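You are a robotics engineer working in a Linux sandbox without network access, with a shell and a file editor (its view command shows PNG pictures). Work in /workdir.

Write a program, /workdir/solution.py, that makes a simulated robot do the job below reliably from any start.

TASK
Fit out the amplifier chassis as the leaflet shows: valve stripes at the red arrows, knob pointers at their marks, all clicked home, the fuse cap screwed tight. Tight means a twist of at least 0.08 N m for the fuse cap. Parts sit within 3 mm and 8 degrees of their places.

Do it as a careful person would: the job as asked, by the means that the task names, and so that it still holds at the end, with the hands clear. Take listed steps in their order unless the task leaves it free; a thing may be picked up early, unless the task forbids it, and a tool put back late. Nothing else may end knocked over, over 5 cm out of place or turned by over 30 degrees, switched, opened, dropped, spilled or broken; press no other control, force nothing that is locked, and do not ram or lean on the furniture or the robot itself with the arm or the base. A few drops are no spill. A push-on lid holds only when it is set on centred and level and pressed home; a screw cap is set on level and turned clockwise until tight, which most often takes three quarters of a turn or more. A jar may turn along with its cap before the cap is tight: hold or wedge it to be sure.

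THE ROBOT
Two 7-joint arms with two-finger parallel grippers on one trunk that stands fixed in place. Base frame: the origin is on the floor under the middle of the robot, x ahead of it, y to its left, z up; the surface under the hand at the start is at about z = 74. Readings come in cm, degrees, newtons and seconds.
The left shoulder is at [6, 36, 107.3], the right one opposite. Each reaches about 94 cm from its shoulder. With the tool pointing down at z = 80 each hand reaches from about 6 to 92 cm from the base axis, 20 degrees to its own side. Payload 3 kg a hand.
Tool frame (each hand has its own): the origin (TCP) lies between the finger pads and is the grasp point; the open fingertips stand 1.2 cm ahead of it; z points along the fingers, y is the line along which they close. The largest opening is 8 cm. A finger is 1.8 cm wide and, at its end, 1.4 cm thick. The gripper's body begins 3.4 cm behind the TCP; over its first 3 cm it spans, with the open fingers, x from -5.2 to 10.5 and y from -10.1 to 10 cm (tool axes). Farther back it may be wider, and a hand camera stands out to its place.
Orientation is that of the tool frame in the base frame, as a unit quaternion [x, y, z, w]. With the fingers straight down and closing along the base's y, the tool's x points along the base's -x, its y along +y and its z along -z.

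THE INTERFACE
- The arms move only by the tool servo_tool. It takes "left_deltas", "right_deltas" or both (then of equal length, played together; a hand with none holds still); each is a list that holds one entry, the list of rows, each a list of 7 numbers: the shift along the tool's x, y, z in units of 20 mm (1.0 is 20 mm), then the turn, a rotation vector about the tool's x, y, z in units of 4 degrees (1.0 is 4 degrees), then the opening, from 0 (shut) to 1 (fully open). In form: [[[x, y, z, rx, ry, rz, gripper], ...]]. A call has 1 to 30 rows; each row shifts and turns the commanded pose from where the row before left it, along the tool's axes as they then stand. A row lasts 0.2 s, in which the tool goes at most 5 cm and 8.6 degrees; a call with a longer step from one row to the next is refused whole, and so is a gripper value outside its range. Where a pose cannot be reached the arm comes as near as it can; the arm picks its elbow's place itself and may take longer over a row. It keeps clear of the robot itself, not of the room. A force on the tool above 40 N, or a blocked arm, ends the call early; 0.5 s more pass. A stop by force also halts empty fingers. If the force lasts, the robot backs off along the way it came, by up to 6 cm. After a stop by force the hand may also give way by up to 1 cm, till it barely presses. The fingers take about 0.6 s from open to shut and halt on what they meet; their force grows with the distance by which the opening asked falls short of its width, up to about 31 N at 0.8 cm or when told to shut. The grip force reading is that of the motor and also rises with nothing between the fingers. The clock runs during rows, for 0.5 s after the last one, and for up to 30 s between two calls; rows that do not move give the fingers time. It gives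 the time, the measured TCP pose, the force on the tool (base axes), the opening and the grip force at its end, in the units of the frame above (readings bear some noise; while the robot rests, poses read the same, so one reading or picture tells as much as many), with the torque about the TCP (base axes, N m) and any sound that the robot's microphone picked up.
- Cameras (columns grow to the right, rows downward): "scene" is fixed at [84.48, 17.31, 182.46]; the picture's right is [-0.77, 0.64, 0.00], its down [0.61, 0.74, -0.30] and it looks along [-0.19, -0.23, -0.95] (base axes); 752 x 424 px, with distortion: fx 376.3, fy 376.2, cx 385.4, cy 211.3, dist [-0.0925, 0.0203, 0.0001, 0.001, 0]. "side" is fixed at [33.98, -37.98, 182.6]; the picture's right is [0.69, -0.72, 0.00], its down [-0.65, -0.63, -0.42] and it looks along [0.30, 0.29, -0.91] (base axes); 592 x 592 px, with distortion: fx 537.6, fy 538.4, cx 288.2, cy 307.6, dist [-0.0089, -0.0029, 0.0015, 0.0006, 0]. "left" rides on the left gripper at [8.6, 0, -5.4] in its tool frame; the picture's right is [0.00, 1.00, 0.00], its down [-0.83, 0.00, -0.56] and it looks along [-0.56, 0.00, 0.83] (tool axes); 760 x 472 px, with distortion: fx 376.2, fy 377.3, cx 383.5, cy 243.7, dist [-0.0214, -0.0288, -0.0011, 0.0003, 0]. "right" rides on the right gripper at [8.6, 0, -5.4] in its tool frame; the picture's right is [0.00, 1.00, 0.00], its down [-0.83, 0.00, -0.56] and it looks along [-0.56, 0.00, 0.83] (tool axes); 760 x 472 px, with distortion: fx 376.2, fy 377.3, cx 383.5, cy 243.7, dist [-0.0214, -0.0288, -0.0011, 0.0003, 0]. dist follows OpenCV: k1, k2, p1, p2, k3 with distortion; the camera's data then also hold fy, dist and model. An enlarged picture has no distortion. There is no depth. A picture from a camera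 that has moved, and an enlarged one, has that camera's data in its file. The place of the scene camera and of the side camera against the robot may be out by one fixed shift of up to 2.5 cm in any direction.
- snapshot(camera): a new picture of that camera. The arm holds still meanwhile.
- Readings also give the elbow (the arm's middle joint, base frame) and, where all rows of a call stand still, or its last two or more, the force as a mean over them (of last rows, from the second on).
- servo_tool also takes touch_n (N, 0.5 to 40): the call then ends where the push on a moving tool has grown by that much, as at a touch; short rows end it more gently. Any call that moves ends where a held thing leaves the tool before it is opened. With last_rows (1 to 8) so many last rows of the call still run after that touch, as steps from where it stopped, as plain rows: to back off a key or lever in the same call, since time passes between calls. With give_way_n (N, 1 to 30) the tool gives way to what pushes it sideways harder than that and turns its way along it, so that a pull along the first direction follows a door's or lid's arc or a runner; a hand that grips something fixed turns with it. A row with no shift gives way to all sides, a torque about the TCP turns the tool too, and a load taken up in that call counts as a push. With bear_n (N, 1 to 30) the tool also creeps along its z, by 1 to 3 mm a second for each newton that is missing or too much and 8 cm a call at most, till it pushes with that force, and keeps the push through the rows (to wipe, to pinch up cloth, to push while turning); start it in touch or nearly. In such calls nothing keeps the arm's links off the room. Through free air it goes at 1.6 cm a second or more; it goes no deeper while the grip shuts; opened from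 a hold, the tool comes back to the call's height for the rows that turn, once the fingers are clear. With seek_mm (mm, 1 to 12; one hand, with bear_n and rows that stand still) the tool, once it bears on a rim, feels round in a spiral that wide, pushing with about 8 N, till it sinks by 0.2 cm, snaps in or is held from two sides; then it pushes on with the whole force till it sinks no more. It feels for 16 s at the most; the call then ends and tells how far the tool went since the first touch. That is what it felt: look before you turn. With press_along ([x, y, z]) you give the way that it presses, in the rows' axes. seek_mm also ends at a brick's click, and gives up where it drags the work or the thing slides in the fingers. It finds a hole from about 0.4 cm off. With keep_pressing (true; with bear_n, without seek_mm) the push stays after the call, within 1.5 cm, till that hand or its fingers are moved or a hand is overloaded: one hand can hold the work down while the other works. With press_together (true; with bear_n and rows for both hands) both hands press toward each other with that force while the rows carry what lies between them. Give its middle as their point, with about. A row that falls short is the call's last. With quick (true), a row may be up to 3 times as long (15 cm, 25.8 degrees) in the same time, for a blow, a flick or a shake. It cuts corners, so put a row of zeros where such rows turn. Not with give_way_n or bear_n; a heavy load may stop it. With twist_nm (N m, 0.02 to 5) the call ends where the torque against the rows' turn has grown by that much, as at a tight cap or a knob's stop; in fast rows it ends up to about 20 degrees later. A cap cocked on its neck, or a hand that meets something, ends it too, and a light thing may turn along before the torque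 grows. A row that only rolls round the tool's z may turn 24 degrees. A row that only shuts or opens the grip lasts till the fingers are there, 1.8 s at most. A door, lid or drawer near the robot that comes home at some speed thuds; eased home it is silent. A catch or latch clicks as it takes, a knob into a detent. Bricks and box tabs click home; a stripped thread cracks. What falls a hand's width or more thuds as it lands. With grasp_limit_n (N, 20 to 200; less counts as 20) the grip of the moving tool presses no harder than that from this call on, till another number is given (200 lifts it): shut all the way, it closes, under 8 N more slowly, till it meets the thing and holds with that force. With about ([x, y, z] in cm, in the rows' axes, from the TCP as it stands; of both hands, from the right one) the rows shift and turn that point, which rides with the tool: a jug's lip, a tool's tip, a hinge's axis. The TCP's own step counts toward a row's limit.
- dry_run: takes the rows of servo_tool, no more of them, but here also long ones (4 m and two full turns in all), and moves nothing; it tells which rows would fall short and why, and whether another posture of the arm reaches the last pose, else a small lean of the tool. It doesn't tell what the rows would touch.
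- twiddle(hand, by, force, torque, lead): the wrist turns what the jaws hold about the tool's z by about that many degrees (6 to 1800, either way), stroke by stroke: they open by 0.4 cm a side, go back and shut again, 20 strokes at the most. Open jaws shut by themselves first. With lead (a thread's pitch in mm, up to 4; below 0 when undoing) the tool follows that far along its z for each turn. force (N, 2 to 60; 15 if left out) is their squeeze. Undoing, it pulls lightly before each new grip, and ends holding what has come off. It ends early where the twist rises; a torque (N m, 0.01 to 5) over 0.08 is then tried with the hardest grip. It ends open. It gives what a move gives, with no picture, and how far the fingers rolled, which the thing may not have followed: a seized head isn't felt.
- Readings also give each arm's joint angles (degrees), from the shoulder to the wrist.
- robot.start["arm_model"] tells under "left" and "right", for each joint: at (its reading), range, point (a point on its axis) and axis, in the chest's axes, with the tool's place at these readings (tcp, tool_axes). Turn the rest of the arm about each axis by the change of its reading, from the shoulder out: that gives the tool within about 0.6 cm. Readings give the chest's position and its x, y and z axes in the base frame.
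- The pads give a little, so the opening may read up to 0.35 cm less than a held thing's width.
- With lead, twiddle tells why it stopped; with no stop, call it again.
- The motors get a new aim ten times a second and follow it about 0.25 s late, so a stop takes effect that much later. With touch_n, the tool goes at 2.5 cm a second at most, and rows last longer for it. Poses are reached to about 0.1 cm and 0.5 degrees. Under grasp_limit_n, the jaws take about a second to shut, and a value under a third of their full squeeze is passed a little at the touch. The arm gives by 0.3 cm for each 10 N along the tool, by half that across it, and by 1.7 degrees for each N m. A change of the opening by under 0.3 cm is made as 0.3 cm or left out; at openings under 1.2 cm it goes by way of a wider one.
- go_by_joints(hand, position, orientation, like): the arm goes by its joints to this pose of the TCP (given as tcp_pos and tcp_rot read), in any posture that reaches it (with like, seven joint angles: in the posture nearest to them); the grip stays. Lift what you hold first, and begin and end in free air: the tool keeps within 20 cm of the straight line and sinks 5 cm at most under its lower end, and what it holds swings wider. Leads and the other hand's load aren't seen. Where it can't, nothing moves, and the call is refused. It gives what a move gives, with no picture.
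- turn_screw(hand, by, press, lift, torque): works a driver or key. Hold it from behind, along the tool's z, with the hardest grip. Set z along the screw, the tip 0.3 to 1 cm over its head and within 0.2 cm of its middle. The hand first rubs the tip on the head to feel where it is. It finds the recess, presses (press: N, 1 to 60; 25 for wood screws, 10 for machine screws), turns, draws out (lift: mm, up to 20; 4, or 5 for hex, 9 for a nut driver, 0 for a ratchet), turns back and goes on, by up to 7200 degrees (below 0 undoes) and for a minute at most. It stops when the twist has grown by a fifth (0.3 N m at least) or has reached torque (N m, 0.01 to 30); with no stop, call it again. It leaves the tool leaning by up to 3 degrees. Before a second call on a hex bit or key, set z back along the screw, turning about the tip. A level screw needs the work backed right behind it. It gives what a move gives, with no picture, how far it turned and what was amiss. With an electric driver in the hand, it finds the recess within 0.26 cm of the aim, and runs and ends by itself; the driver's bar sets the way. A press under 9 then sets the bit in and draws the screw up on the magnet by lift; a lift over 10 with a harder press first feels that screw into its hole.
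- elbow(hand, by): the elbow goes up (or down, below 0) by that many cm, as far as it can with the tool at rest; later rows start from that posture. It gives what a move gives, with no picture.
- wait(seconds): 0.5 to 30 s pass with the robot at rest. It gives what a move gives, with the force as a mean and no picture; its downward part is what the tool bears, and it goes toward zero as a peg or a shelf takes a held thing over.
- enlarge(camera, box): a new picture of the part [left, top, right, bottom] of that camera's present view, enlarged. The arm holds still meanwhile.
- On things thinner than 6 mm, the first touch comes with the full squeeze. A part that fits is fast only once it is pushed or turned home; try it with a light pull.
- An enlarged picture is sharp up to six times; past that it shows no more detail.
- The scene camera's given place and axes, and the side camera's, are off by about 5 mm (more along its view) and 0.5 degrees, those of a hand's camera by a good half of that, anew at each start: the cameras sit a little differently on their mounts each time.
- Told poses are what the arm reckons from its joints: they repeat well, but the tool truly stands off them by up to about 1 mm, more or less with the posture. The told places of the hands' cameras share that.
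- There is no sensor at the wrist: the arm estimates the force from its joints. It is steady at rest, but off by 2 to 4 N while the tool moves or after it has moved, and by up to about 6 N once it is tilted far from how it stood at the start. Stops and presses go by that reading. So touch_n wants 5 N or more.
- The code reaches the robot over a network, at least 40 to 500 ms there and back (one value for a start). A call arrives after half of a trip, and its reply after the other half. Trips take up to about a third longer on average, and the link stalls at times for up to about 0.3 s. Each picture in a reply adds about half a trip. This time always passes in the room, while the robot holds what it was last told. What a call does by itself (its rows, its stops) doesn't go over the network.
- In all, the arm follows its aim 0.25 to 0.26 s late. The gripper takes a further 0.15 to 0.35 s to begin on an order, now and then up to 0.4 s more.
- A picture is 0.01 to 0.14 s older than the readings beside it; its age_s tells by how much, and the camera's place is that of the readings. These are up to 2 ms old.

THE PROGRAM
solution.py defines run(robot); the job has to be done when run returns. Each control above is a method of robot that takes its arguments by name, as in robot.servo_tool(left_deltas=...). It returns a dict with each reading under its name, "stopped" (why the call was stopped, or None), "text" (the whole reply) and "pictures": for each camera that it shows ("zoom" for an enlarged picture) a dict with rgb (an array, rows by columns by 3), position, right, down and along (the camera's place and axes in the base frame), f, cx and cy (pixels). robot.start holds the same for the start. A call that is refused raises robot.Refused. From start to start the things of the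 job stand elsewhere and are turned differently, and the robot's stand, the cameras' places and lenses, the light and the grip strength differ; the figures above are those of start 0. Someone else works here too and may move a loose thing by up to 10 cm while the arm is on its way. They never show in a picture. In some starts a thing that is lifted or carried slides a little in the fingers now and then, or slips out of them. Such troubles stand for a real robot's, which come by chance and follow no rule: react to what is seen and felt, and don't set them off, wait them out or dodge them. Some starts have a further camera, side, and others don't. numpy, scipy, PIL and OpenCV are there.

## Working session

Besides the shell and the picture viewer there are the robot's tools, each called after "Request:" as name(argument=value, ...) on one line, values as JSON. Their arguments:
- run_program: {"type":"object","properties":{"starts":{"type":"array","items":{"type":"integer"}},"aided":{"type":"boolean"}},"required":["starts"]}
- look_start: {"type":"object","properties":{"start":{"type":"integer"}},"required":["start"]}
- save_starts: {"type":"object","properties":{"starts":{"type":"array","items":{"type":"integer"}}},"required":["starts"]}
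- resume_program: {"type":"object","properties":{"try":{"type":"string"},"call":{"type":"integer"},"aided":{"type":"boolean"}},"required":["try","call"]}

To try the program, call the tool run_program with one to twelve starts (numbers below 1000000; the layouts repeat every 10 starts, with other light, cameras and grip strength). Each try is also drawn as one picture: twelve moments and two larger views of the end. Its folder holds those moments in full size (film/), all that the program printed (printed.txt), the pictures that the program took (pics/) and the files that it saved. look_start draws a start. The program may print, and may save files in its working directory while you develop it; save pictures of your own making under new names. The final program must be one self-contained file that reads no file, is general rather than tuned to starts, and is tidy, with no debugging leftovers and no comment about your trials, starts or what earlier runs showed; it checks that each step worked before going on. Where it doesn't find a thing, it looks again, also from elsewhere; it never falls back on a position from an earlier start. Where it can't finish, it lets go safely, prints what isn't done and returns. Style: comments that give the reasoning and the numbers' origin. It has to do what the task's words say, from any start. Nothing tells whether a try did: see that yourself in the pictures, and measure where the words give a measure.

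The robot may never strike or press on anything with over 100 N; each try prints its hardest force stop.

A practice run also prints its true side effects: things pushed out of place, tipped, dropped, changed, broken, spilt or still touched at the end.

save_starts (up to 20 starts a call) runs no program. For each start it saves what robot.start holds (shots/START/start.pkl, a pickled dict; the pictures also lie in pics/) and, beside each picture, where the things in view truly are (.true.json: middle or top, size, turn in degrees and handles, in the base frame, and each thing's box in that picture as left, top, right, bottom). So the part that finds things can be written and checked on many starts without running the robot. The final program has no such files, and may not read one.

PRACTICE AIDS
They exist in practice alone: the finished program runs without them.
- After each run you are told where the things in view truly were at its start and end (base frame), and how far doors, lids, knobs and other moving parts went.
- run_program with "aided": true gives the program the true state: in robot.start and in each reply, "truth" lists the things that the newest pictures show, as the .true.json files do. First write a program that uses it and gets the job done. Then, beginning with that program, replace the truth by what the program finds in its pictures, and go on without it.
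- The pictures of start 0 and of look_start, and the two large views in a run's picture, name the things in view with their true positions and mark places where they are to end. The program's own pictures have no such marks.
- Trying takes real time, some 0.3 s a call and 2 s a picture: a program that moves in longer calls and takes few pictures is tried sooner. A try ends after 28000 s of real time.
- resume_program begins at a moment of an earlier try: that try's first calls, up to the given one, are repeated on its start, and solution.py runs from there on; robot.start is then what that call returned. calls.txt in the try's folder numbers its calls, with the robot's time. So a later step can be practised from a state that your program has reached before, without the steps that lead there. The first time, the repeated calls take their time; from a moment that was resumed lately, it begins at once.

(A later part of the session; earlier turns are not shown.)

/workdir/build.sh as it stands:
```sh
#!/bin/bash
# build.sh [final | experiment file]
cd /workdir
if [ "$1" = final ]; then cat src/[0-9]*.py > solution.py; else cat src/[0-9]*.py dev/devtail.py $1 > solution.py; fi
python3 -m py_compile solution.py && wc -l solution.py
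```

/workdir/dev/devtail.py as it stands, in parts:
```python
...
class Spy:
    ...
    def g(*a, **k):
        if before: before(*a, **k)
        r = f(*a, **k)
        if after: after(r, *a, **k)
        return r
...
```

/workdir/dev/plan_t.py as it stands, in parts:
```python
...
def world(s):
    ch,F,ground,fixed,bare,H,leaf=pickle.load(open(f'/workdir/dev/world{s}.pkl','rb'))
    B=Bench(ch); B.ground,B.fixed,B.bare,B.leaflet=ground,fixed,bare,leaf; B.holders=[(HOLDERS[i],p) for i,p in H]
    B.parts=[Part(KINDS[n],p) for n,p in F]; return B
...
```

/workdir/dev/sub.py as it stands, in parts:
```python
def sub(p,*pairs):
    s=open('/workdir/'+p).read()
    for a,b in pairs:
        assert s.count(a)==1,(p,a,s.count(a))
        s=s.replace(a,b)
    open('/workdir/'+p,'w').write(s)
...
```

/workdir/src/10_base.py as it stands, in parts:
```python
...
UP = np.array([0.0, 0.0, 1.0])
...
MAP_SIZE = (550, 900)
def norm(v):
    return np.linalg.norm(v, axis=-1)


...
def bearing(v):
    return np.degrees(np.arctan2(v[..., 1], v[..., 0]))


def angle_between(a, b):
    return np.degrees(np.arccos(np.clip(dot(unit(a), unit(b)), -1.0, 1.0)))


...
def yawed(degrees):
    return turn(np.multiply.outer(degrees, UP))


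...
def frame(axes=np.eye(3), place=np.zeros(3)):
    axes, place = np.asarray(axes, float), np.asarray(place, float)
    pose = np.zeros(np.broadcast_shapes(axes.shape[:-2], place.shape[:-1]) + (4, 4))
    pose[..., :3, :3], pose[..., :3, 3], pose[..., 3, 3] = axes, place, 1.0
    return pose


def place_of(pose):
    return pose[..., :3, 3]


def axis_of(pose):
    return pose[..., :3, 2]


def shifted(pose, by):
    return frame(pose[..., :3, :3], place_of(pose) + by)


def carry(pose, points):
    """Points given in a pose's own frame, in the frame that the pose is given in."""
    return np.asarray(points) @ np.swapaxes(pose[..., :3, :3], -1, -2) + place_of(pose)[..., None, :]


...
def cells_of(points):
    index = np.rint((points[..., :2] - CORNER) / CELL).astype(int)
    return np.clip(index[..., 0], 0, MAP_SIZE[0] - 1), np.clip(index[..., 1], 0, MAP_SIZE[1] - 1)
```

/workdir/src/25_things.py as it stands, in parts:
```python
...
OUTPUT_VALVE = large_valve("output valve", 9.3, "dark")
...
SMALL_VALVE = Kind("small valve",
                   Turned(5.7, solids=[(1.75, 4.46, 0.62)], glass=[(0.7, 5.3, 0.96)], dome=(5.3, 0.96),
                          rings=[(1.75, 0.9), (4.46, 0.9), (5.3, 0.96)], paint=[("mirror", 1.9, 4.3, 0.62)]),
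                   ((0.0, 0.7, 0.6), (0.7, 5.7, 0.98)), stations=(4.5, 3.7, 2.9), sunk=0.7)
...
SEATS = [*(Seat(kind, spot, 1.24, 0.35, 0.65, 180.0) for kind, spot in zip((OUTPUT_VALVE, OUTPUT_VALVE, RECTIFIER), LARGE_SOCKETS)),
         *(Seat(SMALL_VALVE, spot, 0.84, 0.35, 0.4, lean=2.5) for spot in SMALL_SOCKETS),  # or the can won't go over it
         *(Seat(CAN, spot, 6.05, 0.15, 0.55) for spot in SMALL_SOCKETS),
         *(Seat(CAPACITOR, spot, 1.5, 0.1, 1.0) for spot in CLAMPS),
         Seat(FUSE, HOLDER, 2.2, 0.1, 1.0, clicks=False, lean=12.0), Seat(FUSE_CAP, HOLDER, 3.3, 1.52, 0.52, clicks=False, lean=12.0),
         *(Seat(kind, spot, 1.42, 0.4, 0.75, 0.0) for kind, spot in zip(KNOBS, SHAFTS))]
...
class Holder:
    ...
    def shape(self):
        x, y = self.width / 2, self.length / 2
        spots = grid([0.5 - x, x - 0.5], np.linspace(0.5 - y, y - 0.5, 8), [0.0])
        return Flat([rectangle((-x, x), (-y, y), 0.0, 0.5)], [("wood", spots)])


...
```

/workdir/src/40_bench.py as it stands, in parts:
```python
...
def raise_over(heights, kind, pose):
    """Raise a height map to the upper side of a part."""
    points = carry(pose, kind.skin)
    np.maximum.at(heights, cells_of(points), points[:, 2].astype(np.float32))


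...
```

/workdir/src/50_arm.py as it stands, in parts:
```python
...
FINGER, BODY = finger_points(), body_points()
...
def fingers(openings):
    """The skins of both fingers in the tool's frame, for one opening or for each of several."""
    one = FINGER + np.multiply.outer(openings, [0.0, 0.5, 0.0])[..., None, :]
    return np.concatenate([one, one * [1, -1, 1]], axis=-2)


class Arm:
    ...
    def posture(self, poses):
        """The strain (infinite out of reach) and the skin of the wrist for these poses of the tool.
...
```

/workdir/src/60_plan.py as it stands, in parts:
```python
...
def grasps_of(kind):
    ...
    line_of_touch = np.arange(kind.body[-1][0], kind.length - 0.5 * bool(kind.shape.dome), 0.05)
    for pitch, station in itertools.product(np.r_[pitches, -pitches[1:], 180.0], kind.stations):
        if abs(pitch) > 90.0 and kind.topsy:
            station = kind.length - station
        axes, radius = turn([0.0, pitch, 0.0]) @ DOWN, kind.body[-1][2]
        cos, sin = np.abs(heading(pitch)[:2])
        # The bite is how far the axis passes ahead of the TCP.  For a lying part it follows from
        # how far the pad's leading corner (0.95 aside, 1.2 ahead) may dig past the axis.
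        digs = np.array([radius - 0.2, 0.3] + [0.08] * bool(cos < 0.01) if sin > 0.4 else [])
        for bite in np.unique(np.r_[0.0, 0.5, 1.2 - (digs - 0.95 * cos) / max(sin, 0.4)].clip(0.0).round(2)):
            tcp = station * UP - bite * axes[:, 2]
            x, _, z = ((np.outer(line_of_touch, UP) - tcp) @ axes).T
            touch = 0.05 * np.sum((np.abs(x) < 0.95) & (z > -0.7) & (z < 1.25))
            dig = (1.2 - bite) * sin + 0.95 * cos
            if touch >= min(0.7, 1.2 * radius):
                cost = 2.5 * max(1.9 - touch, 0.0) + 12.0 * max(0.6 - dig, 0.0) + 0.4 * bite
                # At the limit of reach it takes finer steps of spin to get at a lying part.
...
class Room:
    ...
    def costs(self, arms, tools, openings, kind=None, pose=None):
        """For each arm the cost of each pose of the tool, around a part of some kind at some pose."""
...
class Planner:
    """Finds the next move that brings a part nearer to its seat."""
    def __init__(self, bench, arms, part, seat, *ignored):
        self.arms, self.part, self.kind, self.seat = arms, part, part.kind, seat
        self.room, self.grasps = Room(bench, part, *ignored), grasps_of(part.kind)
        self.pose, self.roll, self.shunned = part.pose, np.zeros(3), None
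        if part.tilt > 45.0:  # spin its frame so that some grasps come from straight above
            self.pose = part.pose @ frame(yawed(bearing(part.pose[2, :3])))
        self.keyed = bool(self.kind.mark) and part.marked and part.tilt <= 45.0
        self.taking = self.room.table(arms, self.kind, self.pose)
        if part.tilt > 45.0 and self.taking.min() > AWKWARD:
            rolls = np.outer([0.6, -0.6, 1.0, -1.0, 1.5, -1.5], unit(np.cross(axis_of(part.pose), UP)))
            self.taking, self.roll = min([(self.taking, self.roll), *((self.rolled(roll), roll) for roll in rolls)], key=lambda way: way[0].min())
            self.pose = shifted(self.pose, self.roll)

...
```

```bash
cd /workdir; export OMP_NUM_THREADS=1; cat > dev/t3.py <<'EOF'
exec(open("/workdir/dev/plan_t.py").read().rsplit("if __name__",1)[0])
np.set_printoptions(precision=2,suppress=True,linewidth=200)
ims=[]
for s,at in ((3,(13.3,24.1)),(9,(3.9,23.2))):
  for rl in (0,0.6,1.0,1.5,-0.6):
    B=world(s); c=place_of(B.chassis); p=min(B.parts,key=lambda p:norm((p.place-c)[:2]-at))
    if p.kind is SMALL_VALVE: B.parts=[q for q in B.parts if q is p or 'valve' not in q.kind.name]
    if p.kind is OUTPUT_VALVE: B.parts=[q for q in B.parts if q is p or 'valve' not in q.kind.name]
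    arms=[Arm(R,'left'),Arm(R,'right')]; P=Planner(B,arms,p,SEATS[0]); g=P.grasps; room=P.room
    pose=shifted(p.pose@frame(yawed(bearing(p.pose[2,:3]))),[rl,0,0])
    tools=(pose@g.poses).reshape(-1,4,4); op=np.broadcast_to(g.openings,g.poses.shape[:2]).ravel(); gi=np.arange(len(tools))%len(g.costs)
    lean,roll=angle_between(axis_of(tools),-UP),np.abs(angle_between(tools[:,:3,1],UP)-90); m=(lean<61)&(roll<31); tools,op,gi,lean,roll=tools[m],op[m],gi[m],lean[m],roll[m]
    it=np.zeros(MAP_SIZE,np.float32); raise_over(it,p.kind,pose)
    F=carry(tools,fingers(op)); Bd=carry(tools,BODY)
    f=(F[...,2]-room.grown[...,0][cells_of(F)]).min(1); fi=(F[...,2]-it[cells_of(F)]).min(1); b=(Bd[...,2]-room.grown[...,1][cells_of(Bd)]).min(1)-0.1
    st=np.min([np.maximum(a.posture(tools)[0],a.posture(shifted(tools,7*UP))[0]) for a in arms],0)
    w=np.minimum(np.minimum(f,fi),b)-100*~np.isfinite(st); print(s,rl,p.kind.name,p.place-c,axis_of(p.pose),[(round(h.width,1),(place_of(q)-c)[:2],round(float(bearing(q[:3,0])))) for h,q in B.holders] if rl==0 else '')
    for k in np.argsort(-w)[:3]: print('   f %.2f it %.2f body %.2f strain %.2f lean %.0f roll %.0f w %.1f op %.1f cost %.1f'%(f[k],fi[k],b[k],st[k],lean[k],roll[k],g.widths[gi[k]],op[k],g.costs[gi[k]]),place_of(tools[k])-c, axis_of(tools[k]))
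EOF
python3 dev/t3.py
```

```text
3 0 output valve [13.29 24.12 -2.99] [ 0.04 -1.   -0.03] [(3.6, array([ -0.54, -38.97]), 180), (5.0, array([-0.51, 29.97]), 180), (5.4, array([ 8.56, 29.97]), 0)]
   f -0.68 it 0.80 body 0.80 strain 0.72 lean 20 roll 20 w 2.8 op 3.6 cost 8.2 [12.9  24.07 -1.93] [ 0.34  0.05 -0.94]
   f -0.75 it 0.89 body 0.77 strain 0.89 lean 20 roll 20 w 2.8 op 3.6 cost 8.2 [13.   21.92 -2.  ] [ 0.34  0.05 -0.94]
   f -0.78 it 0.73 body 0.78 strain 0.98 lean 20 roll 20 w 2.8 op 3.6 cost 8.2 [13.05 20.92 -2.04] [ 0.34  0.05 -0.94]
3 0.6 output valve [13.29 24.12 -2.99] [ 0.04 -1.   -0.03] 
   f -0.68 it 0.80 body 2.03 strain 0.92 lean 20 roll 20 w 2.8 op 3.6 cost 8.2 [13.5  24.07 -1.93] [ 0.34  0.05 -0.94]
   f -0.83 it 0.74 body 0.48 strain 0.85 lean 34 roll 20 w 2.8 op 3.6 cost 8.4 [13.44 24.76 -1.82] [ 0.32 -0.46 -0.83]
   f -0.83 it 0.74 body 0.46 strain 0.85 lean 34 roll 20 w 2.8 op 3.6 cost 8.4 [13.44 24.76 -1.82] [ 0.32 -0.46 -0.83]
3 1.0 output valve [13.29 24.12 -2.99] [ 0.04 -1.   -0.03] 
   f -0.83 it 0.74 body 0.46 strain 0.98 lean 34 roll 20 w 2.8 op 3.6 cost 8.4 [13.84 24.76 -1.82] [ 0.32 -0.46 -0.83]
   f -0.83 it 0.74 body 0.48 strain 0.98 lean 34 roll 20 w 2.8 op 3.6 cost 8.4 [13.84 24.76 -1.82] [ 0.32 -0.46 -0.83]
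   f -0.83 it 0.71 body 1.13 strain 1.15 lean 24 roll 20 w 2.8 op 3.6 cost 6.8 [13.9  24.36 -1.94] [ 0.34 -0.21 -0.92]
3 1.5 output valve [13.29 24.12 -2.99] [ 0.04 -1.   -0.03] 
   f -0.28 it 0.69 body 0.50 strain 0.89 lean 27 roll 27 w 2.8 op 3.6 cost 8.2 [14.38 21.92 -2.06] [ 0.45  0.05 -0.89]
   f -0.46 it 0.78 body 1.10 strain 0.95 lean 23 roll 23 w 2.8 op 3.6 cost 8.2 [14.34 24.07 -1.96] [ 0.39  0.05 -0.92]
   f -0.61 it -0.93 body 0.58 strain 0.78 lean 27 roll 27 w 2.8 op 3.6 cost 8.2 [14.28 24.07 -1.99] [ 0.45  0.05 -0.89]
3 -0.6 output valve [13.29 24.12 -2.99] [ 0.04 -1.   -0.03] 
   f -0.51 it 1.01 body 1.43 strain 0.81 lean 17 roll 17 w 2.8 op 3.6 cost 8.2 [12.37 24.07 -1.91] [ 0.29  0.04 -0.96]
   f -0.58 it 0.91 body 1.36 strain 0.98 lean 17 roll 17 w 2.8 op 3.6 cost 8.2 [12.46 21.92 -1.98] [ 0.29  0.04 -0.96]
   f -0.68 it 0.80 body 0.80 strain 0.55 lean 20 roll 20 w 2.8 op 3.6 cost 8.2 [12.3  24.07 -1.93] [ 0.34  0.05 -0.94]
9 0 small valve [ 3.88 23.17 -3.52] [-0.3  -0.96  0.  ] [(5.0, array([-0.52, 29.97]), 0), (3.6, array([ -0.51, -38.99]), 180), (5.4, array([ 8.52, 29.98]), 0)]
   f -0.12 it 75.68 body 1.69 strain 0.49 lean 0 roll 0 w 2.0 op 4.0 cost 7.3 [ 3.4  21.59 -2.4 ] [-0. -0. -1.]
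   f -0.12 it 75.68 body 2.24 strain 0.00 lean 0 roll 0 w 2.0 op 4.0 cost 7.3 [ 3.4  21.59 -2.4 ] [-0. -0. -1.]
   f -0.12 it 75.68 body 2.24 strain 0.00 lean 0 roll 0 w 2.0 op 2.8 cost 8.8 [ 3.4  21.59 -2.4 ] [-0. -0. -1.]
9 0.6 small valve [ 3.88 23.17 -3.52] [-0.3  -0.96  0.  ] 
   f -0.12 it 75.68 body 1.69 strain 0.49 lean 0 roll 0 w 2.0 op 4.0 cost 7.3 [ 4.   21.59 -2.4 ] [-0. -0. -1.]
   f -0.12 it 75.68 body 1.69 strain 0.49 lean 0 roll 0 w 2.0 op 2.8 cost 8.8 [ 4.   21.59 -2.4 ] [-0. -0. -1.]
   f -0.12 it 75.68 body 2.24 strain 0.00 lean 0 roll 0 w 2.0 op 2.8 cost 8.8 [ 4.   21.59 -2.4 ] [-0. -0. -1.]
9 1.0 small valve [ 3.88 23.17 -3.52] [-0.3  -0.96  0.  ] 
   f -0.11 it 1.97 body 1.07 strain 0.00 lean 32 roll 10 w 2.0 op 2.8 cost 8.5 [ 4.87 23.85 -2.33] [-0.   -0.52 -0.85]
   f -0.11 it 1.97 body -0.08 strain 0.00 lean 32 roll 10 w 2.0 op 2.8 cost 8.5 [ 4.87 23.85 -2.33] [-0.   -0.52 -0.85]
   f -0.12 it 75.68 body 1.29 strain 0.49 lean 0 roll 0 w 2.0 op 2.8 cost 8.8 [ 4.4  21.59 -2.4 ] [-0. -0. -1.]
9 1.5 small valve [ 3.88 23.17 -3.52] [-0.3  -0.96  0.  ] 
   f 0.20 it 1.45 body 1.91 strain 0.19 lean 13 roll 13 w 2.0 op 2.8 cost 8.2 [ 5.12 23.2  -2.43] [ 0.22 -0.07 -0.97]
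   f 0.20 it 1.45 body 1.86 strain 0.65 lean 13 roll 13 w 2.0 op 2.8 cost 8.2 [ 5.12 23.2  -2.43] [ 0.22 -0.07 -0.97]
   f 0.12 it 2.18 body 2.06 strain 0.48 lean 10 roll 10 w 2.0 op 2.8 cost 8.2 [ 5.18 23.18 -2.42] [ 0.17 -0.05 -0.98]
9 -0.6 small valve [ 3.88 23.17 -3.52] [-0.3  -0.96  0.  ] 
   f -0.12 it 75.68 body 2.24 strain 0.00 lean 0 roll 0 w 2.0 op 2.8 cost 8.8 [ 2.8  21.59 -2.4 ] [-0. -0. -1.]
   f -0.12 it 75.68 body 1.69 strain 0.50 lean 0 roll 0 w 2.0 op 2.8 cost 8.8 [ 2.8  21.59 -2.4 ] [-0. -0. -1.]
   f -0.12 it 75.68 body 1.69 strain 0.50 lean 0 roll 0 w 2.0 op 4.0 cost 7.3 [ 2.8  21.59 -2.4 ] [-0. -0. -1.]
```

```bash
cd /workdir; export OMP_NUM_THREADS=1; python3 - <<'EOF'
exec(open('dev/sub.py').read())
import inspect; print(open('dev/sub.py').read())
EOF
sed -i 's/digs = np.array(\[radius - 0.2, 0.3\] + \[0.08\] \* bool(cos < 0.01)/digs = np.array([radius - 0.2, 0.3] + [0.08, -0.1] * bool(cos < 0.01)/; s/(z > -0.7) \& (z < 1.25))/(z > -0.7) \& (z < (1.35 if cos < 0.01 else 1.25)))/; s/rolls = np.outer(\[0.6, -0.6, 1.0, -1.0, 1.5, -1.5\]/rolls = np.outer([0.6, -0.6, 1.0, -1.0, 1.5, -1.5, 2.0, -2.0, 2.5, -2.5]/' src/60_plan.py; ./build.sh; (N=6 python3 dev/plan_t.py 3 & N=6 python3 dev/plan_t.py 9; wait)
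```

```text
def sub(p,*pairs):
    s=open('/workdir/'+p).read()
    for a,b in pairs:
        assert s.count(a)==1,(p,a,s.count(a))
        s=s.replace(a,b)
    open('/workdir/'+p,'w').write(s)
def between(p,a,b,new):
    s=open('/workdir/'+p).read(); assert s.count(a)==1,(a,s.count(a)); i=s.index(a); j=s.index(b,i) if b else len(s)
    open('/workdir/'+p,'w').write(s[:i]+new+s[j:])

2035 solution.py
start 9 output v: l7/8(2) | output v: l15/15(6) | rectifie: l8/8(11) r0/0(2) | small va: l0/0(2) | small va: l7/8(2) | small va: l0/0(44)_ l45/45(19) r8/8(2) 25
start 3 output v: l15/15(4) | output v: <small va[ 3.7 25.5]> l0/10E(39)_ l27/3R2.5s(62)_ r37/53(18) l8/8(5) | rectifie: l8/8(16) r15/15(5) | small va: l0/0(2) | small va: l7/8(3) | small va: l45/45(17) r8/8(2) 43
```

```bash
cd /workdir; export OMP_NUM_THREADS=1; (python3 dev/t.py 0 2 4 6 8 11 > /tmp/ta 2>&1 & python3 dev/t.py 1 3 5 7 9 14 > /tmp/tb 2>&1; wait); cat /tmp/ta /tmp/tb
```

```text
start 0 10 47 18 3 MB 441
   white knob        [-16.9  31.5  -3.8] 25 -180
start 2 11 48 18 3 MB 443
   yellow knob       [-16.9 -26.4  -4. ] 28 -178
start 4 10 22 18 3 MB 443
   yellow knob       [-17.  -26.4  -3.9] 24 174
   fuse cap          [ -6.2 -47.   -4. ] 90 -89
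start 6 11 31 18 3 MB 445
   white knob        [-26.4  28.5  -4.6] 10 -166
   fuse cap          [ -9.9 -46.9  -4.1] 91 -79
start 8 11 31 18 3 MB 445
   white knob        [-17.   25.8  -4.1] 24 -178
start 11 11 40 18 3 MB 445
   fuse cap          [-19.  -43.7  -4.1] 90 -177
start 1 10 43 18 3 MB 440
   fuse cap          [-19.  -43.7  -4.1] 90 -177
start 3 10 47 18 3 MB 443
start 5 11 41 18 3 MB 444
start 7 10 22 18 3 MB 444
   filter capacitor  [-18.1 -25.3  -3.3] 99 169 filter capacitor 100 [ 0.1  0.1 -0.2]
start 9 10 33 18 3 MB 444
start 14 10 21 18 3 MB 445
   yellow knob       [-17.1 -26.4  -4. ] 24 -178
   fuse cap          [ -6.2 -46.8  -4.2] 90 -89
```

Request:
run_program(starts=[13,19,15,11,14], aided=true)

```text
start 13: the program ran to its end; ended at 2541 s after 1459 calls; force stops 0; side effects: none; picture: runs/017_start13/film.png
truly, at the start (base frame, cm): amplifier chassis middle [76.5, -1.0, 80.1], turned -90.0 degrees; glass fuse middle [76.0, -40.0, 76.4], turned -90.0 degrees; small valve middle [76.0, 36.0, 78.1], turned -90.0 degrees; screening can middle [80.9, -26.2, 76.2], turned -21.0 degrees; small valve middle [76.0, 29.0, 78.1], turned -90.0 degrees; screening can middle [86.5, -31.0, 78.0], turned -90.0 degrees; small valve middle [80.2, 24.5, 75.8], turned 89.0 degrees; screening can middle [86.5, -38.0, 78.0], turned -90.0 degrees; output valve middle [85.0, 29.0, 79.7], turned -65.0 degrees; output valve middle [89.8, 23.1, 76.3], turned -87.0 degrees; rectifier valve middle [85.0, 36.0, 78.9], turned -55.0 degrees; filter capacitor middle [73.3, -23.5, 76.5], turned 49.0 degrees; filter capacitor middle [67.4, -24.1, 76.5], turned -5.0 degrees; red pointer knob middle [68.9, -36.7, 75.7], turned 161.0 degrees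; blue pointer knob middle [67.0, 22.0, 75.7], turned -115.0 degrees; green pointer knob middle [65.3, 39.3, 75.7], turned -107.0 degrees
truly, at the end (base frame, cm): amplifier chassis middle [76.5, -1.0, 80.1], turned -90.0 degrees; glass fuse middle [76.0, -40.0, 76.4], turned -90.0 degrees; small valve middle [76.1, 22.0, 78.1], turned -40.0 degrees; screening can middle [80.9, -26.7, 76.2], turned -90.0 degrees; small valve middle [76.1, 29.0, 78.1], turned -89.0 degrees; screening can middle [86.5, -31.0, 78.0], turned -90.0 degrees; small valve middle [67.9, 33.3, 75.8], turned 31.0 degrees; screening can middle [86.5, -38.0, 78.0], turned -90.0 degrees; output valve middle [82.1, 11.5, 84.2], turned -90.0 degrees; output valve middle [89.5, 23.1, 76.3], turned -166.0 degrees; rectifier valve middle [82.2, -1.6, 83.5], turned -92.0 degrees; filter capacitor middle [73.3, -23.4, 76.6], turned 96.0 degrees; filter capacitor middle [67.5, -24.2, 76.6], turned -10.0 degrees; red pointer knob middle [68.9, -36.7, 75.7], turned 161.0 degrees; blue pointer knob middle [67.0, 22.0, 75.7], turned -115.0 degrees; green pointer knob middle [65.3, 39.3, 75.7], turned -107.0 degrees
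 was asked; the commanded pose now lies on the row's line, as far along as the tool got
  press #1435 ok False above 0.64 off [ 0.17 -0.08]
    #1438 t=2508 l {'touch_n': 7.0} p=[74.57, 11.63, 84.76] F=[-1.0, 0.3, 2.1] o=1.93 g=36.0 stopped in row 9 (left hand): the force on the tool changed by as much as was asked; the commanded pose now lies on the row's line, as far along as the tool got
  press #1438 ok False above 0.56 off [ 0.05 -0.03]
    #1441 t=2513 l {'touch_n': 7.0} p=[74.53, 11.48, 84.75] F=[0.6, 0.1, 2.6] o=1.93 g=35.5 stopped in row 9 (left hand): the force on the tool changed by as much as was asked; the commanded pose now lies on the row's line, as far along as the tool got
  press #1441 ok False above 0.55 off [ 0.01 -0.03]
    #1444 t=2517 l {'touch_n': 7.0} p=[74.61, 11.38, 84.75] F=[-0.9, 0.9, -0.3] o=1.93 g=36.3 stopped in row 10 (left hand): the force on the tool changed by as much as was asked; the commanded pose now lies on the row's line, as far along as the tool got
  press #1444 ok False above 0.55 off [ 0.   -0.01]
    #1447 t=2521 l {'touch_n': 7.0} p=[74.82, 11.28, 84.76] F=[-1.4, 0.8, 1.6] o=1.93 g=35.9 stopped in row 8 (left hand): the force on the tool changed by as much as was asked; the commanded pose now lies on the row's line, as far along as the tool got
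  press #1447 ok False above 0.56 off [ 0.07 -0.07]
    #1450 t=2525 l {'touch_n': 7.0} p=[74.94, 11.3, 84.75] F=[-1.2, 0.0, 1.3] o=1.93 g=36.2 stopped in row 9 (left hand): the force on the tool changed by as much as was asked; the commanded pose now lies on the row's line, as far along as the tool got
  press #1450 ok False above 0.55 off [ 0.05 -0.09]
    #1453 t=2529 l {'touch_n': 7.0} p=[75.0, 11.5, 84.86] F=[-1.1, 0.3, 0.8] o=1.93 g=35.6 stopped in row 6 (left hand): the force on the tool changed by as much as was asked; the commanded pose now lies on the row's line, as far along as the tool got
  press #1453 ok False above 0.66 off [ 0.02 -0.01]
Trouble: the small valve didn't go into its seat.
  held #1456 score 0.91 shift [-0. -0. -0.] spin -0.0 at [76.14 28.92 79.8 ] | truth small valve [76.1, 28.8, 79.8] tilt 1 yaw -89.0
    #1457 t=2538 l {'touch_n': 5.0} p=[76.09, 29.09, 80.37] F=[-1.2, 0.6, 1.7] o=1.93 g=36.4 stopped in row 17 (left hand): the force on the tool changed by as much as was asked; the commanded pose now lies on the row's line, as far along as the tool got
SEAT FAILED 3
ABORTED
RESULT +-+--------------- troubles 19 t=2541 real=2630 calls=1459

start 19: the program ran to its end; ended at 2282 s after 1241 calls; force stops 1, the hardest at 40 N; side effects: none; picture: runs/017_start19/film.png
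truly, at the start (base frame, cm): amplifier chassis middle [71.5, -11.0, 80.1], turned -90.0 degrees; glass fuse middle [71.0, -50.0, 76.4], turned -90.0 degrees; small valve middle [71.0, 26.0, 78.1], turned -90.0 degrees; screening can middle [81.5, -34.0, 78.0], turned -90.0 degrees; small valve middle [71.0, 19.0, 78.1], turned -90.0 degrees; screening can middle [76.7, -38.3, 76.2], turned 93.0 degrees; small valve middle [75.3, 12.1, 75.8], turned 99.0 degrees; screening can middle [81.5, -48.0, 78.0], turned -90.0 degrees; output valve middle [80.0, 19.0, 79.7], turned -65.0 degrees; output valve middle [80.0, 12.0, 79.7], turned -110.0 degrees; rectifier valve middle [80.0, 26.0, 78.9], turned -55.0 degrees; filter capacitor middle [44.6, -33.3, 75.8], turned -23.0 degrees; filter capacitor middle [71.0, -45.8, 76.5], turned 18.0 degrees; red pointer knob middle [61.2, -44.6, 75.7], turned -114.0 degrees; blue pointer knob middle [53.6, 12.2, 74.9], turned -83.0 degrees; green pointer knob middle [59.0, 27.1, 75.7], turned 36.0 degrees
truly, at the end (base frame, cm): amplifier chassis middle [71.5, -11.0, 80.1], turned -90.0 degrees; glass fuse middle [71.0, -50.0, 76.4], turned -90.0 degrees; small valve middle [74.9, 15.2, 76.5], turned 160.0 degrees; screening can middle [81.5, -34.0, 78.0], turned -90.0 degrees; small valve middle [71.1, 12.0, 78.1], turned 156.0 degrees; screening can middle [76.7, -38.0, 76.1], turned 82.0 degrees; small valve middle [75.9, 11.9, 75.8], turned -15.0 degrees; screening can middle [81.5, -48.0, 78.0], turned -90.0 degrees; output valve middle [77.1, 1.4, 84.3], turned -91.0 degrees; output valve middle [77.1, -5.1, 84.2], turned -92.0 degrees; rectifier valve middle [77.1, -11.5, 83.4], turned -91.0 degrees; filter capacitor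 middle [44.6, -33.3, 75.8], turned -23.0 degrees; filter capacitor middle [71.0, -45.7, 76.6], turned 92.0 degrees; red pointer knob middle [61.2, -44.6, 75.7], turned -114.0 degrees; blue pointer knob middle [53.6, 12.2, 74.9], turned -83.0 degrees; green pointer knob middle [59.0, 27.1, 75.7], turned 36.0 degrees
 #1229 t=2260 l {'touch_n': 7.0} p=[69.89, -4.82, 84.94] F=[-0.1, 0.8, -1.8] o=1.95 g=38.0 stops so far: 1, the hardest at 40 N stopped in row 10 (left hand): the force on the tool changed by as much as was asked; the commanded pose now lies on the row's line, as far along as the tool got
  press #1229 ok False above 0.67 off [ 0.03 -0.  ]
    #1230 t=2261 l  p=[69.82, -4.83, 85.49] F=[0.1, 0.8, -2.0] o=1.95 g=37.9 stops so far: 1, the hardest at 40 N
    #1231 t=2261 l  p=[70.07, -4.75, 85.15] F=[-2.3, -0.3, -1.7] o=1.95 g=38.0 stops so far: 1, the hardest at 40 N
    #1232 t=2263 l {'touch_n': 7.0} p=[70.02, -4.7, 84.93] F=[0.2, -1.0, 0.3] o=1.95 g=37.5 stops so far: 1, the hardest at 40 N stopped in row 7 (left hand): the force on the tool changed by as much as was asked; the commanded pose now lies on the row's line, as far along as the tool got
  press #1232 ok False above 0.66 off [0.02 0.07]
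    #1233 t=2264 l  p=[70.0, -4.71, 85.4] F=[0.0, 1.3, -2.0] o=1.95 g=38.4 stops so far: 1, the hardest at 40 N
    #1234 t=2265 l  p=[70.1, -4.65, 85.31] F=[0.7, 1.0, -0.7] o=1.95 g=38.2 stops so far: 1, the hardest at 40 N
    #1235 t=2267 l {'touch_n': 7.0} p=[70.16, -4.7, 84.93] F=[-0.7, 0.2, -0.6] o=1.95 g=37.6 stops so far: 1, the hardest at 40 N stopped in row 8 (left hand): the force on the tool changed by as much as was asked; the commanded pose now lies on the row's line, as far along as the tool got
  press #1235 ok False above 0.66 off [ 0.07 -0.05]
    #1236 t=2268 l  p=[70.12, -4.71, 85.39] F=[0.8, 0.3, -1.3] o=1.95 g=38.0 stops so far: 1, the hardest at 40 N
Trouble: the small valve didn't go into its seat.
    #1237 t=2274 l  p=[71.07, 11.97, 81.46] F=[-0.3, 0.1, -0.9] o=1.95 g=38.6 stops so far: 1, the hardest at 40 N
  held #1238 score 0.85 shift [0.02 0.06 0.03] spin -0.0 at [71.1  11.97 79.76] | truth small valve [71.0, 11.9, 79.7] tilt 0 yaw 157.0
    #1239 t=2280 l {'touch_n': 5.0} p=[71.07, 12.0, 79.92] F=[0.1, -0.7, 0.7] o=1.95 g=38.0 stops so far: 1, the hardest at 40 N stopped in row 23 (left hand): the force on the tool changed by as much as was asked; the commanded pose now lies on the row's line, as far along as the tool got
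    #1240 t=2281 l  p=[71.06, 12.0, 79.92] F=[-0.8, 0.2, 0.0] o=3.95 g=0.1 stops so far: 1, the hardest at 40 N
    #1241 t=2282 l  p=[71.04, 12.05, 83.88] F=[-0.1, 1.3, -1.9] o=3.95 g=0.1 stops so far: 1, the hardest at 40 N
SEAT FAILED 4
ABORTED
RESULT +++--------------- troubles 16 t=2282 real=2099 calls=1241

start 15: the program ran to its end; ended at 2717 s after 1637 calls; force stops 0; side effects: none; picture: runs/017_start15/film.png
truly, at the start (base frame, cm): amplifier chassis middle [71.5, 9.0, 80.1], turned -90.0 degrees; glass fuse middle [71.0, -30.0, 76.4], turned -90.0 degrees; small valve middle [71.0, 46.0, 78.1], turned -90.0 degrees; screening can middle [81.5, -14.0, 78.0], turned -90.0 degrees; small valve middle [71.0, 39.0, 78.1], turned -90.0 degrees; screening can middle [81.5, -21.0, 78.0], turned -90.0 degrees; small valve middle [70.5, 27.1, 75.8], turned -158.0 degrees; screening can middle [81.5, -28.0, 78.0], turned -90.0 degrees; output valve middle [80.0, 39.0, 79.7], turned -65.0 degrees; output valve middle [85.0, 33.0, 76.3], turned -91.0 degrees; rectifier valve middle [80.0, 46.0, 78.9], turned -55.0 degrees; filter capacitor middle [69.5, -42.7, 75.8], turned 86.0 degrees; filter capacitor middle [70.3, -15.0, 76.5], turned 4.0 degrees; red pointer knob middle [63.0, -24.4, 75.7], turned -154.0 degrees; blue pointer knob middle [59.5, 31.9, 75.7], turned 30.0 degrees; green pointer knob middle [56.9, 51.4, 75.7], turned 76.0 degrees
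truly, at the end (base frame, cm): amplifier chassis middle [71.5, 8.9, 80.1], turned -90.0 degrees; glass fuse middle [71.0, -30.0, 76.4], turned -90.0 degrees; small valve middle [71.0, 38.9, 78.1], turned -70.0 degrees; screening can middle [81.5, -14.1, 78.0], turned -90.0 degrees; small valve middle [70.9, 32.0, 78.1], turned 79.0 degrees; screening can middle [81.5, -21.1, 78.0], turned -90.0 degrees; small valve middle [70.5, 26.8, 75.8], turned -101.0 degrees; screening can middle [81.5, -28.1, 78.0], turned -90.0 degrees; output valve middle [77.1, 21.4, 84.2], turned -90.0 degrees; output valve middle [77.1, 14.9, 84.3], turned -90.0 degrees; rectifier valve middle [77.1, 8.4, 83.5], turned -90.0 degrees; filter capacitor middle [69.5, -42.7, 75.8], turned 86.0 degrees; filter capacitor middle [70.4, -15.0, 76.6], turned 32.0 degrees; red pointer knob middle [63.0, -24.4, 75.7], turned -154.0 degrees; blue pointer knob middle [59.5, 31.9, 75.7], turned 30.0 degrees; green pointer knob middle [56.9, 51.4, 75.7], turned 76.0 degrees
was asked; the commanded pose now lies on the row's line, as far along as the tool got
  press #1612 ok False above 0.62 off [ 0.12 -0.07]
    #1615 t=2680 l {'touch_n': 7.0} p=[69.46, 15.51, 84.86] F=[2.5, 0.3, 1.4] o=1.92 g=42.6 stopped in row 9 (left hand): the force on the tool changed by as much as was asked; the commanded pose now lies on the row's line, as far along as the tool got
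  press #1615 ok False above 0.65 off [-0.02 -0.  ]
    #1618 t=2684 l {'touch_n': 7.0} p=[69.61, 15.32, 84.87] F=[2.1, -0.8, 2.0] o=1.92 g=43.3 stopped in row 8 (left hand): the force on the tool changed by as much as was asked; the commanded pose now lies on the row's line, as far along as the tool got
  press #1618 ok False above 0.66 off [ 0.13 -0.04]
    #1621 t=2687 l {'touch_n': 7.0} p=[69.64, 15.21, 84.86] F=[2.4, 0.3, 1.2] o=1.92 g=43.2 stopped in row 7 (left hand): the force on the tool changed by as much as was asked; the commanded pose now lies on the row's line, as far along as the tool got
  press #1621 ok False above 0.65 off [ 0.07 -0.03]
    #1624 t=2691 l {'touch_n': 7.0} p=[69.66, 15.22, 84.86] F=[1.5, 0.4, 1.3] o=1.92 g=42.9 stopped in row 7 (left hand): the force on the tool changed by as much as was asked; the commanded pose now lies on the row's line, as far along as the tool got
  press #1624 ok False above 0.65 off [-0.05  0.02]
    #1627 t=2695 l {'touch_n': 7.0} p=[69.92, 15.22, 84.86] F=[2.6, 0.0, 0.7] o=1.92 g=42.9 stopped in row 8 (left hand): the force on the tool changed by as much as was asked; the commanded pose now lies on the row's line, as far along as the tool got
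  press #1627 ok False above 0.65 off [ 0.07 -0.02]
    #1630 t=2699 l {'touch_n': 7.0} p=[69.97, 15.31, 84.85] F=[2.2, 0.5, 0.5] o=1.92 g=43.1 stopped in row 8 (left hand): the force on the tool changed by as much as was asked; the commanded pose now lies on the row's line, as far along as the tool got
  press #1630 ok False above 0.64 off [ 0.03 -0.05]
Trouble: the small valve didn't go into its seat.
  held #1634 score 0.83 shift [ 0.01 -0.03  0.01] spin 0.0 at [71.   38.87 79.69] | truth small valve [71.1, 38.9, 79.6] tilt 3 yaw -70.0
    #1635 t=2715 l {'touch_n': 5.0} p=[70.91, 38.82, 79.89] F=[1.1, 0.0, 0.4] o=1.92 g=42.8 stopped in row 23 (left hand): the force on the tool changed by as much as was asked; the commanded pose now lies on the row's line, as far along as the tool got
SEAT FAILED 4
ABORTED
RESULT +++--------------- troubles 21 t=2717 real=2773 calls=1637

start 11: the program ran to its end; ended at 3224 s after 1676 calls; force stops 0; side effects: va small0 is still touched; picture: runs/017_start11/film.png
truly, at the start (base frame, cm): amplifier chassis middle [66.5, -11.0, 80.1], turned -90.0 degrees; glass fuse middle [66.0, -50.0, 76.4], turned -90.0 degrees; small valve middle [66.0, 26.0, 78.1], turned -90.0 degrees; screening can middle [80.2, -33.0, 76.2], turned 49.0 degrees; small valve middle [66.0, 19.0, 78.1], turned -90.0 degrees; screening can middle [74.3, -39.2, 76.2], turned -29.0 degrees; small valve middle [62.8, 8.8, 76.8], turned 30.0 degrees; screening can middle [76.5, -48.0, 78.0], turned -90.0 degrees; output valve middle [75.0, 19.0, 79.7], turned -65.0 degrees; output valve middle [66.7, 13.8, 77.5], turned 85.0 degrees; rectifier valve middle [75.0, 26.0, 78.9], turned -55.0 degrees; filter capacitor middle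 [52.2, -33.2, 76.5], turned 101.0 degrees; filter capacitor middle [65.3, -37.2, 76.6], turned 27.0 degrees; red pointer knob middle [47.0, -40.4, 74.9], turned 179.0 degrees; blue pointer knob middle [51.6, 12.9, 75.7], turned 89.0 degrees; green pointer knob middle [50.7, 28.6, 75.7], turned -121.0 degrees
truly, at the end (base frame, cm): amplifier chassis middle [66.5, -11.0, 80.1], turned -90.0 degrees; glass fuse middle [66.0, -50.0, 76.4], turned -90.0 degrees; small valve middle [64.9, -4.6, 83.7], turned -43.0 degrees; screening can middle [80.2, -33.0, 76.2], turned 49.0 degrees; small valve middle [66.6, 7.7, 76.7], turned -33.0 degrees; screening can middle [74.3, -39.2, 76.2], turned -29.0 degrees; small valve middle [62.0, 8.9, 76.5], turned 27.0 degrees; screening can middle [76.5, -48.0, 78.0], turned -90.0 degrees; output valve middle [72.1, -5.1, 84.2], turned -91.0 degrees; output valve middle [72.1, 1.4, 84.3], turned -91.0 degrees; rectifier valve middle [72.1, -11.5, 83.5], turned -90.0 degrees; filter capacitor middle [52.2, -33.2, 76.5], turned 101.0 degrees; filter capacitor middle [65.3, -37.2, 76.6], turned 27.0 degrees; red pointer knob middle [47.0, -40.4, 74.9], turned 179.0 degrees; blue pointer knob middle [51.6, 12.9, 75.7], turned 89.0 degrees; green pointer knob middle [50.7, 28.6, 75.7], turned -121.0 degrees
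, -1.6, 1.4] o=1.94 g=39.8 stopped in row 8 (left hand): the force on the tool changed by as much as was asked; the commanded pose now lies on the row's line, as far along as the tool got
  press #1654 ok False above 0.68 off [ 0.05 -0.02]
    #1657 t=3199 l {'touch_n': 7.0} p=[64.44, -4.4, 84.97] F=[1.3, -2.0, 1.5] o=1.94 g=40.0 stopped in row 8 (left hand): the force on the tool changed by as much as was asked; the commanded pose now lies on the row's line, as far along as the tool got
  press #1657 ok False above 0.75 off [ 0.05 -0.15]
    #1660 t=3203 l {'touch_n': 7.0} p=[64.38, -4.45, 84.82] F=[0.9, -0.2, 2.6] o=1.94 g=40.0 stopped in row 9 (left hand): the force on the tool changed by as much as was asked; the commanded pose now lies on the row's line, as far along as the tool got
  press #1660 ok False above 0.60 off [ 0.07 -0.08]
    #1663 t=3206 l {'touch_n': 7.0} p=[64.35, -4.48, 85.0] F=[0.0, -1.4, 2.4] o=1.94 g=39.8 stopped in row 5 (left hand): the force on the tool changed by as much as was asked; the commanded pose now lies on the row's line, as far along as the tool got
  press #1663 ok False above 0.78 off [0.04 0.04]
    #1666 t=3210 l {'touch_n': 7.0} p=[64.42, -4.48, 84.88] F=[-0.7, 2.4, 5.3] o=1.94 g=40.0 stopped in row 7 (left hand): the force on the tool changed by as much as was asked; the commanded pose now lies on the row's line, as far along as the tool got
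  press #1666 ok False above 0.66 off [0.03 0.16]
    #1669 t=3214 l {'touch_n': 7.0} p=[64.52, -4.75, 84.87] F=[0.7, -0.1, 1.3] o=1.94 g=39.6 stopped in row 7 (left hand): the force on the tool changed by as much as was asked; the commanded pose now lies on the row's line, as far along as the tool got
  press #1669 ok False above 0.65 off [-0.02 -0.06]
    #1672 t=3219 l {'touch_n': 7.0} p=[64.67, -4.63, 84.86] F=[1.8, 0.3, 2.3] o=1.94 g=40.0 stopped in row 8 (left hand): the force on the tool changed by as much as was asked; the commanded pose now lies on the row's line, as far along as the tool got
  press #1672 ok False above 0.64 off [-0.01  0.01]
    #1675 t=3223 l {'touch_n': 7.0} p=[64.79, -4.55, 84.85] F=[-0.1, -0.4, 2.8] o=1.94 g=40.1 stopped in row 8 (left hand): the force on the tool changed by as much as was asked; the commanded pose now lies on the row's line, as far along as the tool got
  press #1675 ok False above 0.63 off [ 0.03 -0.03]
Trouble: the small valve didn't go into its seat.
ABORTED
RESULT +++--------------- troubles 23 t=3224 real=2701 calls=1676

start 14: the program ran to its end; ended at 642 s after 299 calls; force stops 0; side effects: va octal2 is still touched; picture: runs/017_start14/film.png
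truly, at the start (base frame, cm): amplifier chassis middle [76.5, -11.0, 80.1], turned -90.0 degrees; glass fuse middle [76.0, -50.0, 76.4], turned -90.0 degrees; small valve middle [76.0, 26.0, 78.1], turned -90.0 degrees; screening can middle [87.6, -36.7, 76.2], turned -55.0 degrees; small valve middle [76.0, 19.0, 78.1], turned -90.0 degrees; screening can middle [82.8, -37.3, 76.2], turned -9.0 degrees; small valve middle [76.0, 12.0, 78.1], turned -90.0 degrees; screening can middle [86.5, -48.0, 78.0], turned -90.0 degrees; output valve middle [85.0, 19.0, 79.7], turned -65.0 degrees; output valve middle [85.0, 12.0, 79.7], turned -110.0 degrees; rectifier valve middle [85.0, 26.0, 78.9], turned -55.0 degrees; filter capacitor middle [73.7, -35.6, 76.6], turned 57.0 degrees; filter capacitor middle [76.5, -42.0, 77.7], turned -90.0 degrees; red pointer knob middle [61.1, -44.8, 75.7], turned 143.0 degrees; blue pointer knob middle [53.0, 13.7, 74.9], turned 166.0 degrees; green pointer knob middle [59.5, 26.2, 75.3], turned 151.0 degrees
truly, at the end (base frame, cm): amplifier chassis middle [76.5, -11.0, 80.1], turned -90.0 degrees; glass fuse middle [76.0, -50.0, 76.4], turned -90.0 degrees; small valve middle [76.0, 26.0, 78.1], turned -90.0 degrees; screening can middle [87.6, -36.7, 76.2], turned -55.0 degrees; small valve middle [76.0, 19.0, 78.1], turned -90.0 degrees; screening can middle [82.8, -37.3, 76.2], turned -9.0 degrees; small valve middle [76.0, 12.0, 78.1], turned -90.0 degrees; screening can middle [86.5, -48.0, 78.0], turned -90.0 degrees; output valve middle [82.1, 1.5, 84.2], turned -89.0 degrees; output valve middle [82.1, -5.0, 84.2], turned -90.0 degrees; rectifier valve middle [82.2, -11.5, 85.0], turned -87.0 degrees; filter capacitor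 middle [73.7, -35.6, 76.6], turned 57.0 degrees; filter capacitor middle [76.5, -42.0, 77.7], turned -90.0 degrees; red pointer knob middle [61.1, -44.8, 75.7], turned 143.0 degrees; blue pointer knob middle [53.0, 13.7, 74.9], turned 166.0 degrees; green pointer knob middle [59.5, 26.2, 75.3], turned 152.0 degrees
03]
    #280 t=614 r {'touch_n': 7.0} p=[81.85, -11.29, 86.75] F=[0.4, -1.1, 3.1] o=2.68 g=41.0 stopped in row 8 (right hand): the force on the tool changed by as much as was asked; the commanded pose now lies on the row's line, as far along as the tool got
  press #280 ok False above 1.02 off [0.08 0.01]
    #283 t=618 r {'touch_n': 7.0} p=[81.72, -11.41, 86.72] F=[1.3, -1.2, 3.3] o=2.68 g=41.0 stopped in row 8 (right hand): the force on the tool changed by as much as was asked; the commanded pose now lies on the row's line, as far along as the tool got
  press #283 ok False above 0.99 off [0.04 0.01]
    #286 t=622 r {'touch_n': 7.0} p=[81.81, -11.62, 86.47] F=[2.0, -0.1, 2.8] o=2.68 g=41.3 stopped in row 11 (right hand): the force on the tool changed by as much as was asked; the commanded pose now lies on the row's line, as far along as the tool got
  press #286 ok False above 0.74 off [ 0.13 -0.05]
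    #289 t=627 r {'touch_n': 7.0} p=[81.85, -11.62, 86.39] F=[2.2, -2.0, 2.9] o=2.68 g=41.5 stopped in row 12 (right hand): the force on the tool changed by as much as was asked; the commanded pose now lies on the row's line, as far along as the tool got
  press #289 ok False above 0.66 off [0.08 0.07]
    #292 t=632 r {'touch_n': 7.0} p=[81.9, -11.68, 86.5] F=[-0.3, -0.7, -0.2] o=2.68 g=40.8 stopped in row 10 (right hand): the force on the tool changed by as much as was asked; the commanded pose now lies on the row's line, as far along as the tool got
  press #292 ok False above 0.77 off [-0.01  0.05]
    #295 t=636 r {'touch_n': 7.0} p=[82.01, -11.7, 86.59] F=[-0.2, 1.0, 0.9] o=2.68 g=41.4 stopped in row 8 (right hand): the force on the tool changed by as much as was asked; the commanded pose now lies on the row's line, as far along as the tool got
  press #295 ok False above 0.86 off [-0.04 -0.01]
    #298 t=640 r {'touch_n': 7.0} p=[82.1, -11.6, 86.42] F=[0.0, 1.2, 3.0] o=2.68 g=41.2 stopped in row 11 (right hand): the force on the tool changed by as much as was asked; the commanded pose now lies on the row's line, as far along as the tool got
  press #298 ok False above 0.69 off [-0.04 -0.03]
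Trouble: the rectifier valve didn't go into its seat.
Trouble: there is no room to put down the rectifier valve.
Trouble: there is no room to put down the rectifier valve.
Trouble: there is no room to put down the rectifier valve.
SEAT FAILED 2
=== 3 small valve #299 t=642 real=559
SEAT FAILED 3
ABORTED
RESULT ++---------------- troubles 4 t=642 real=559 calls=299
```

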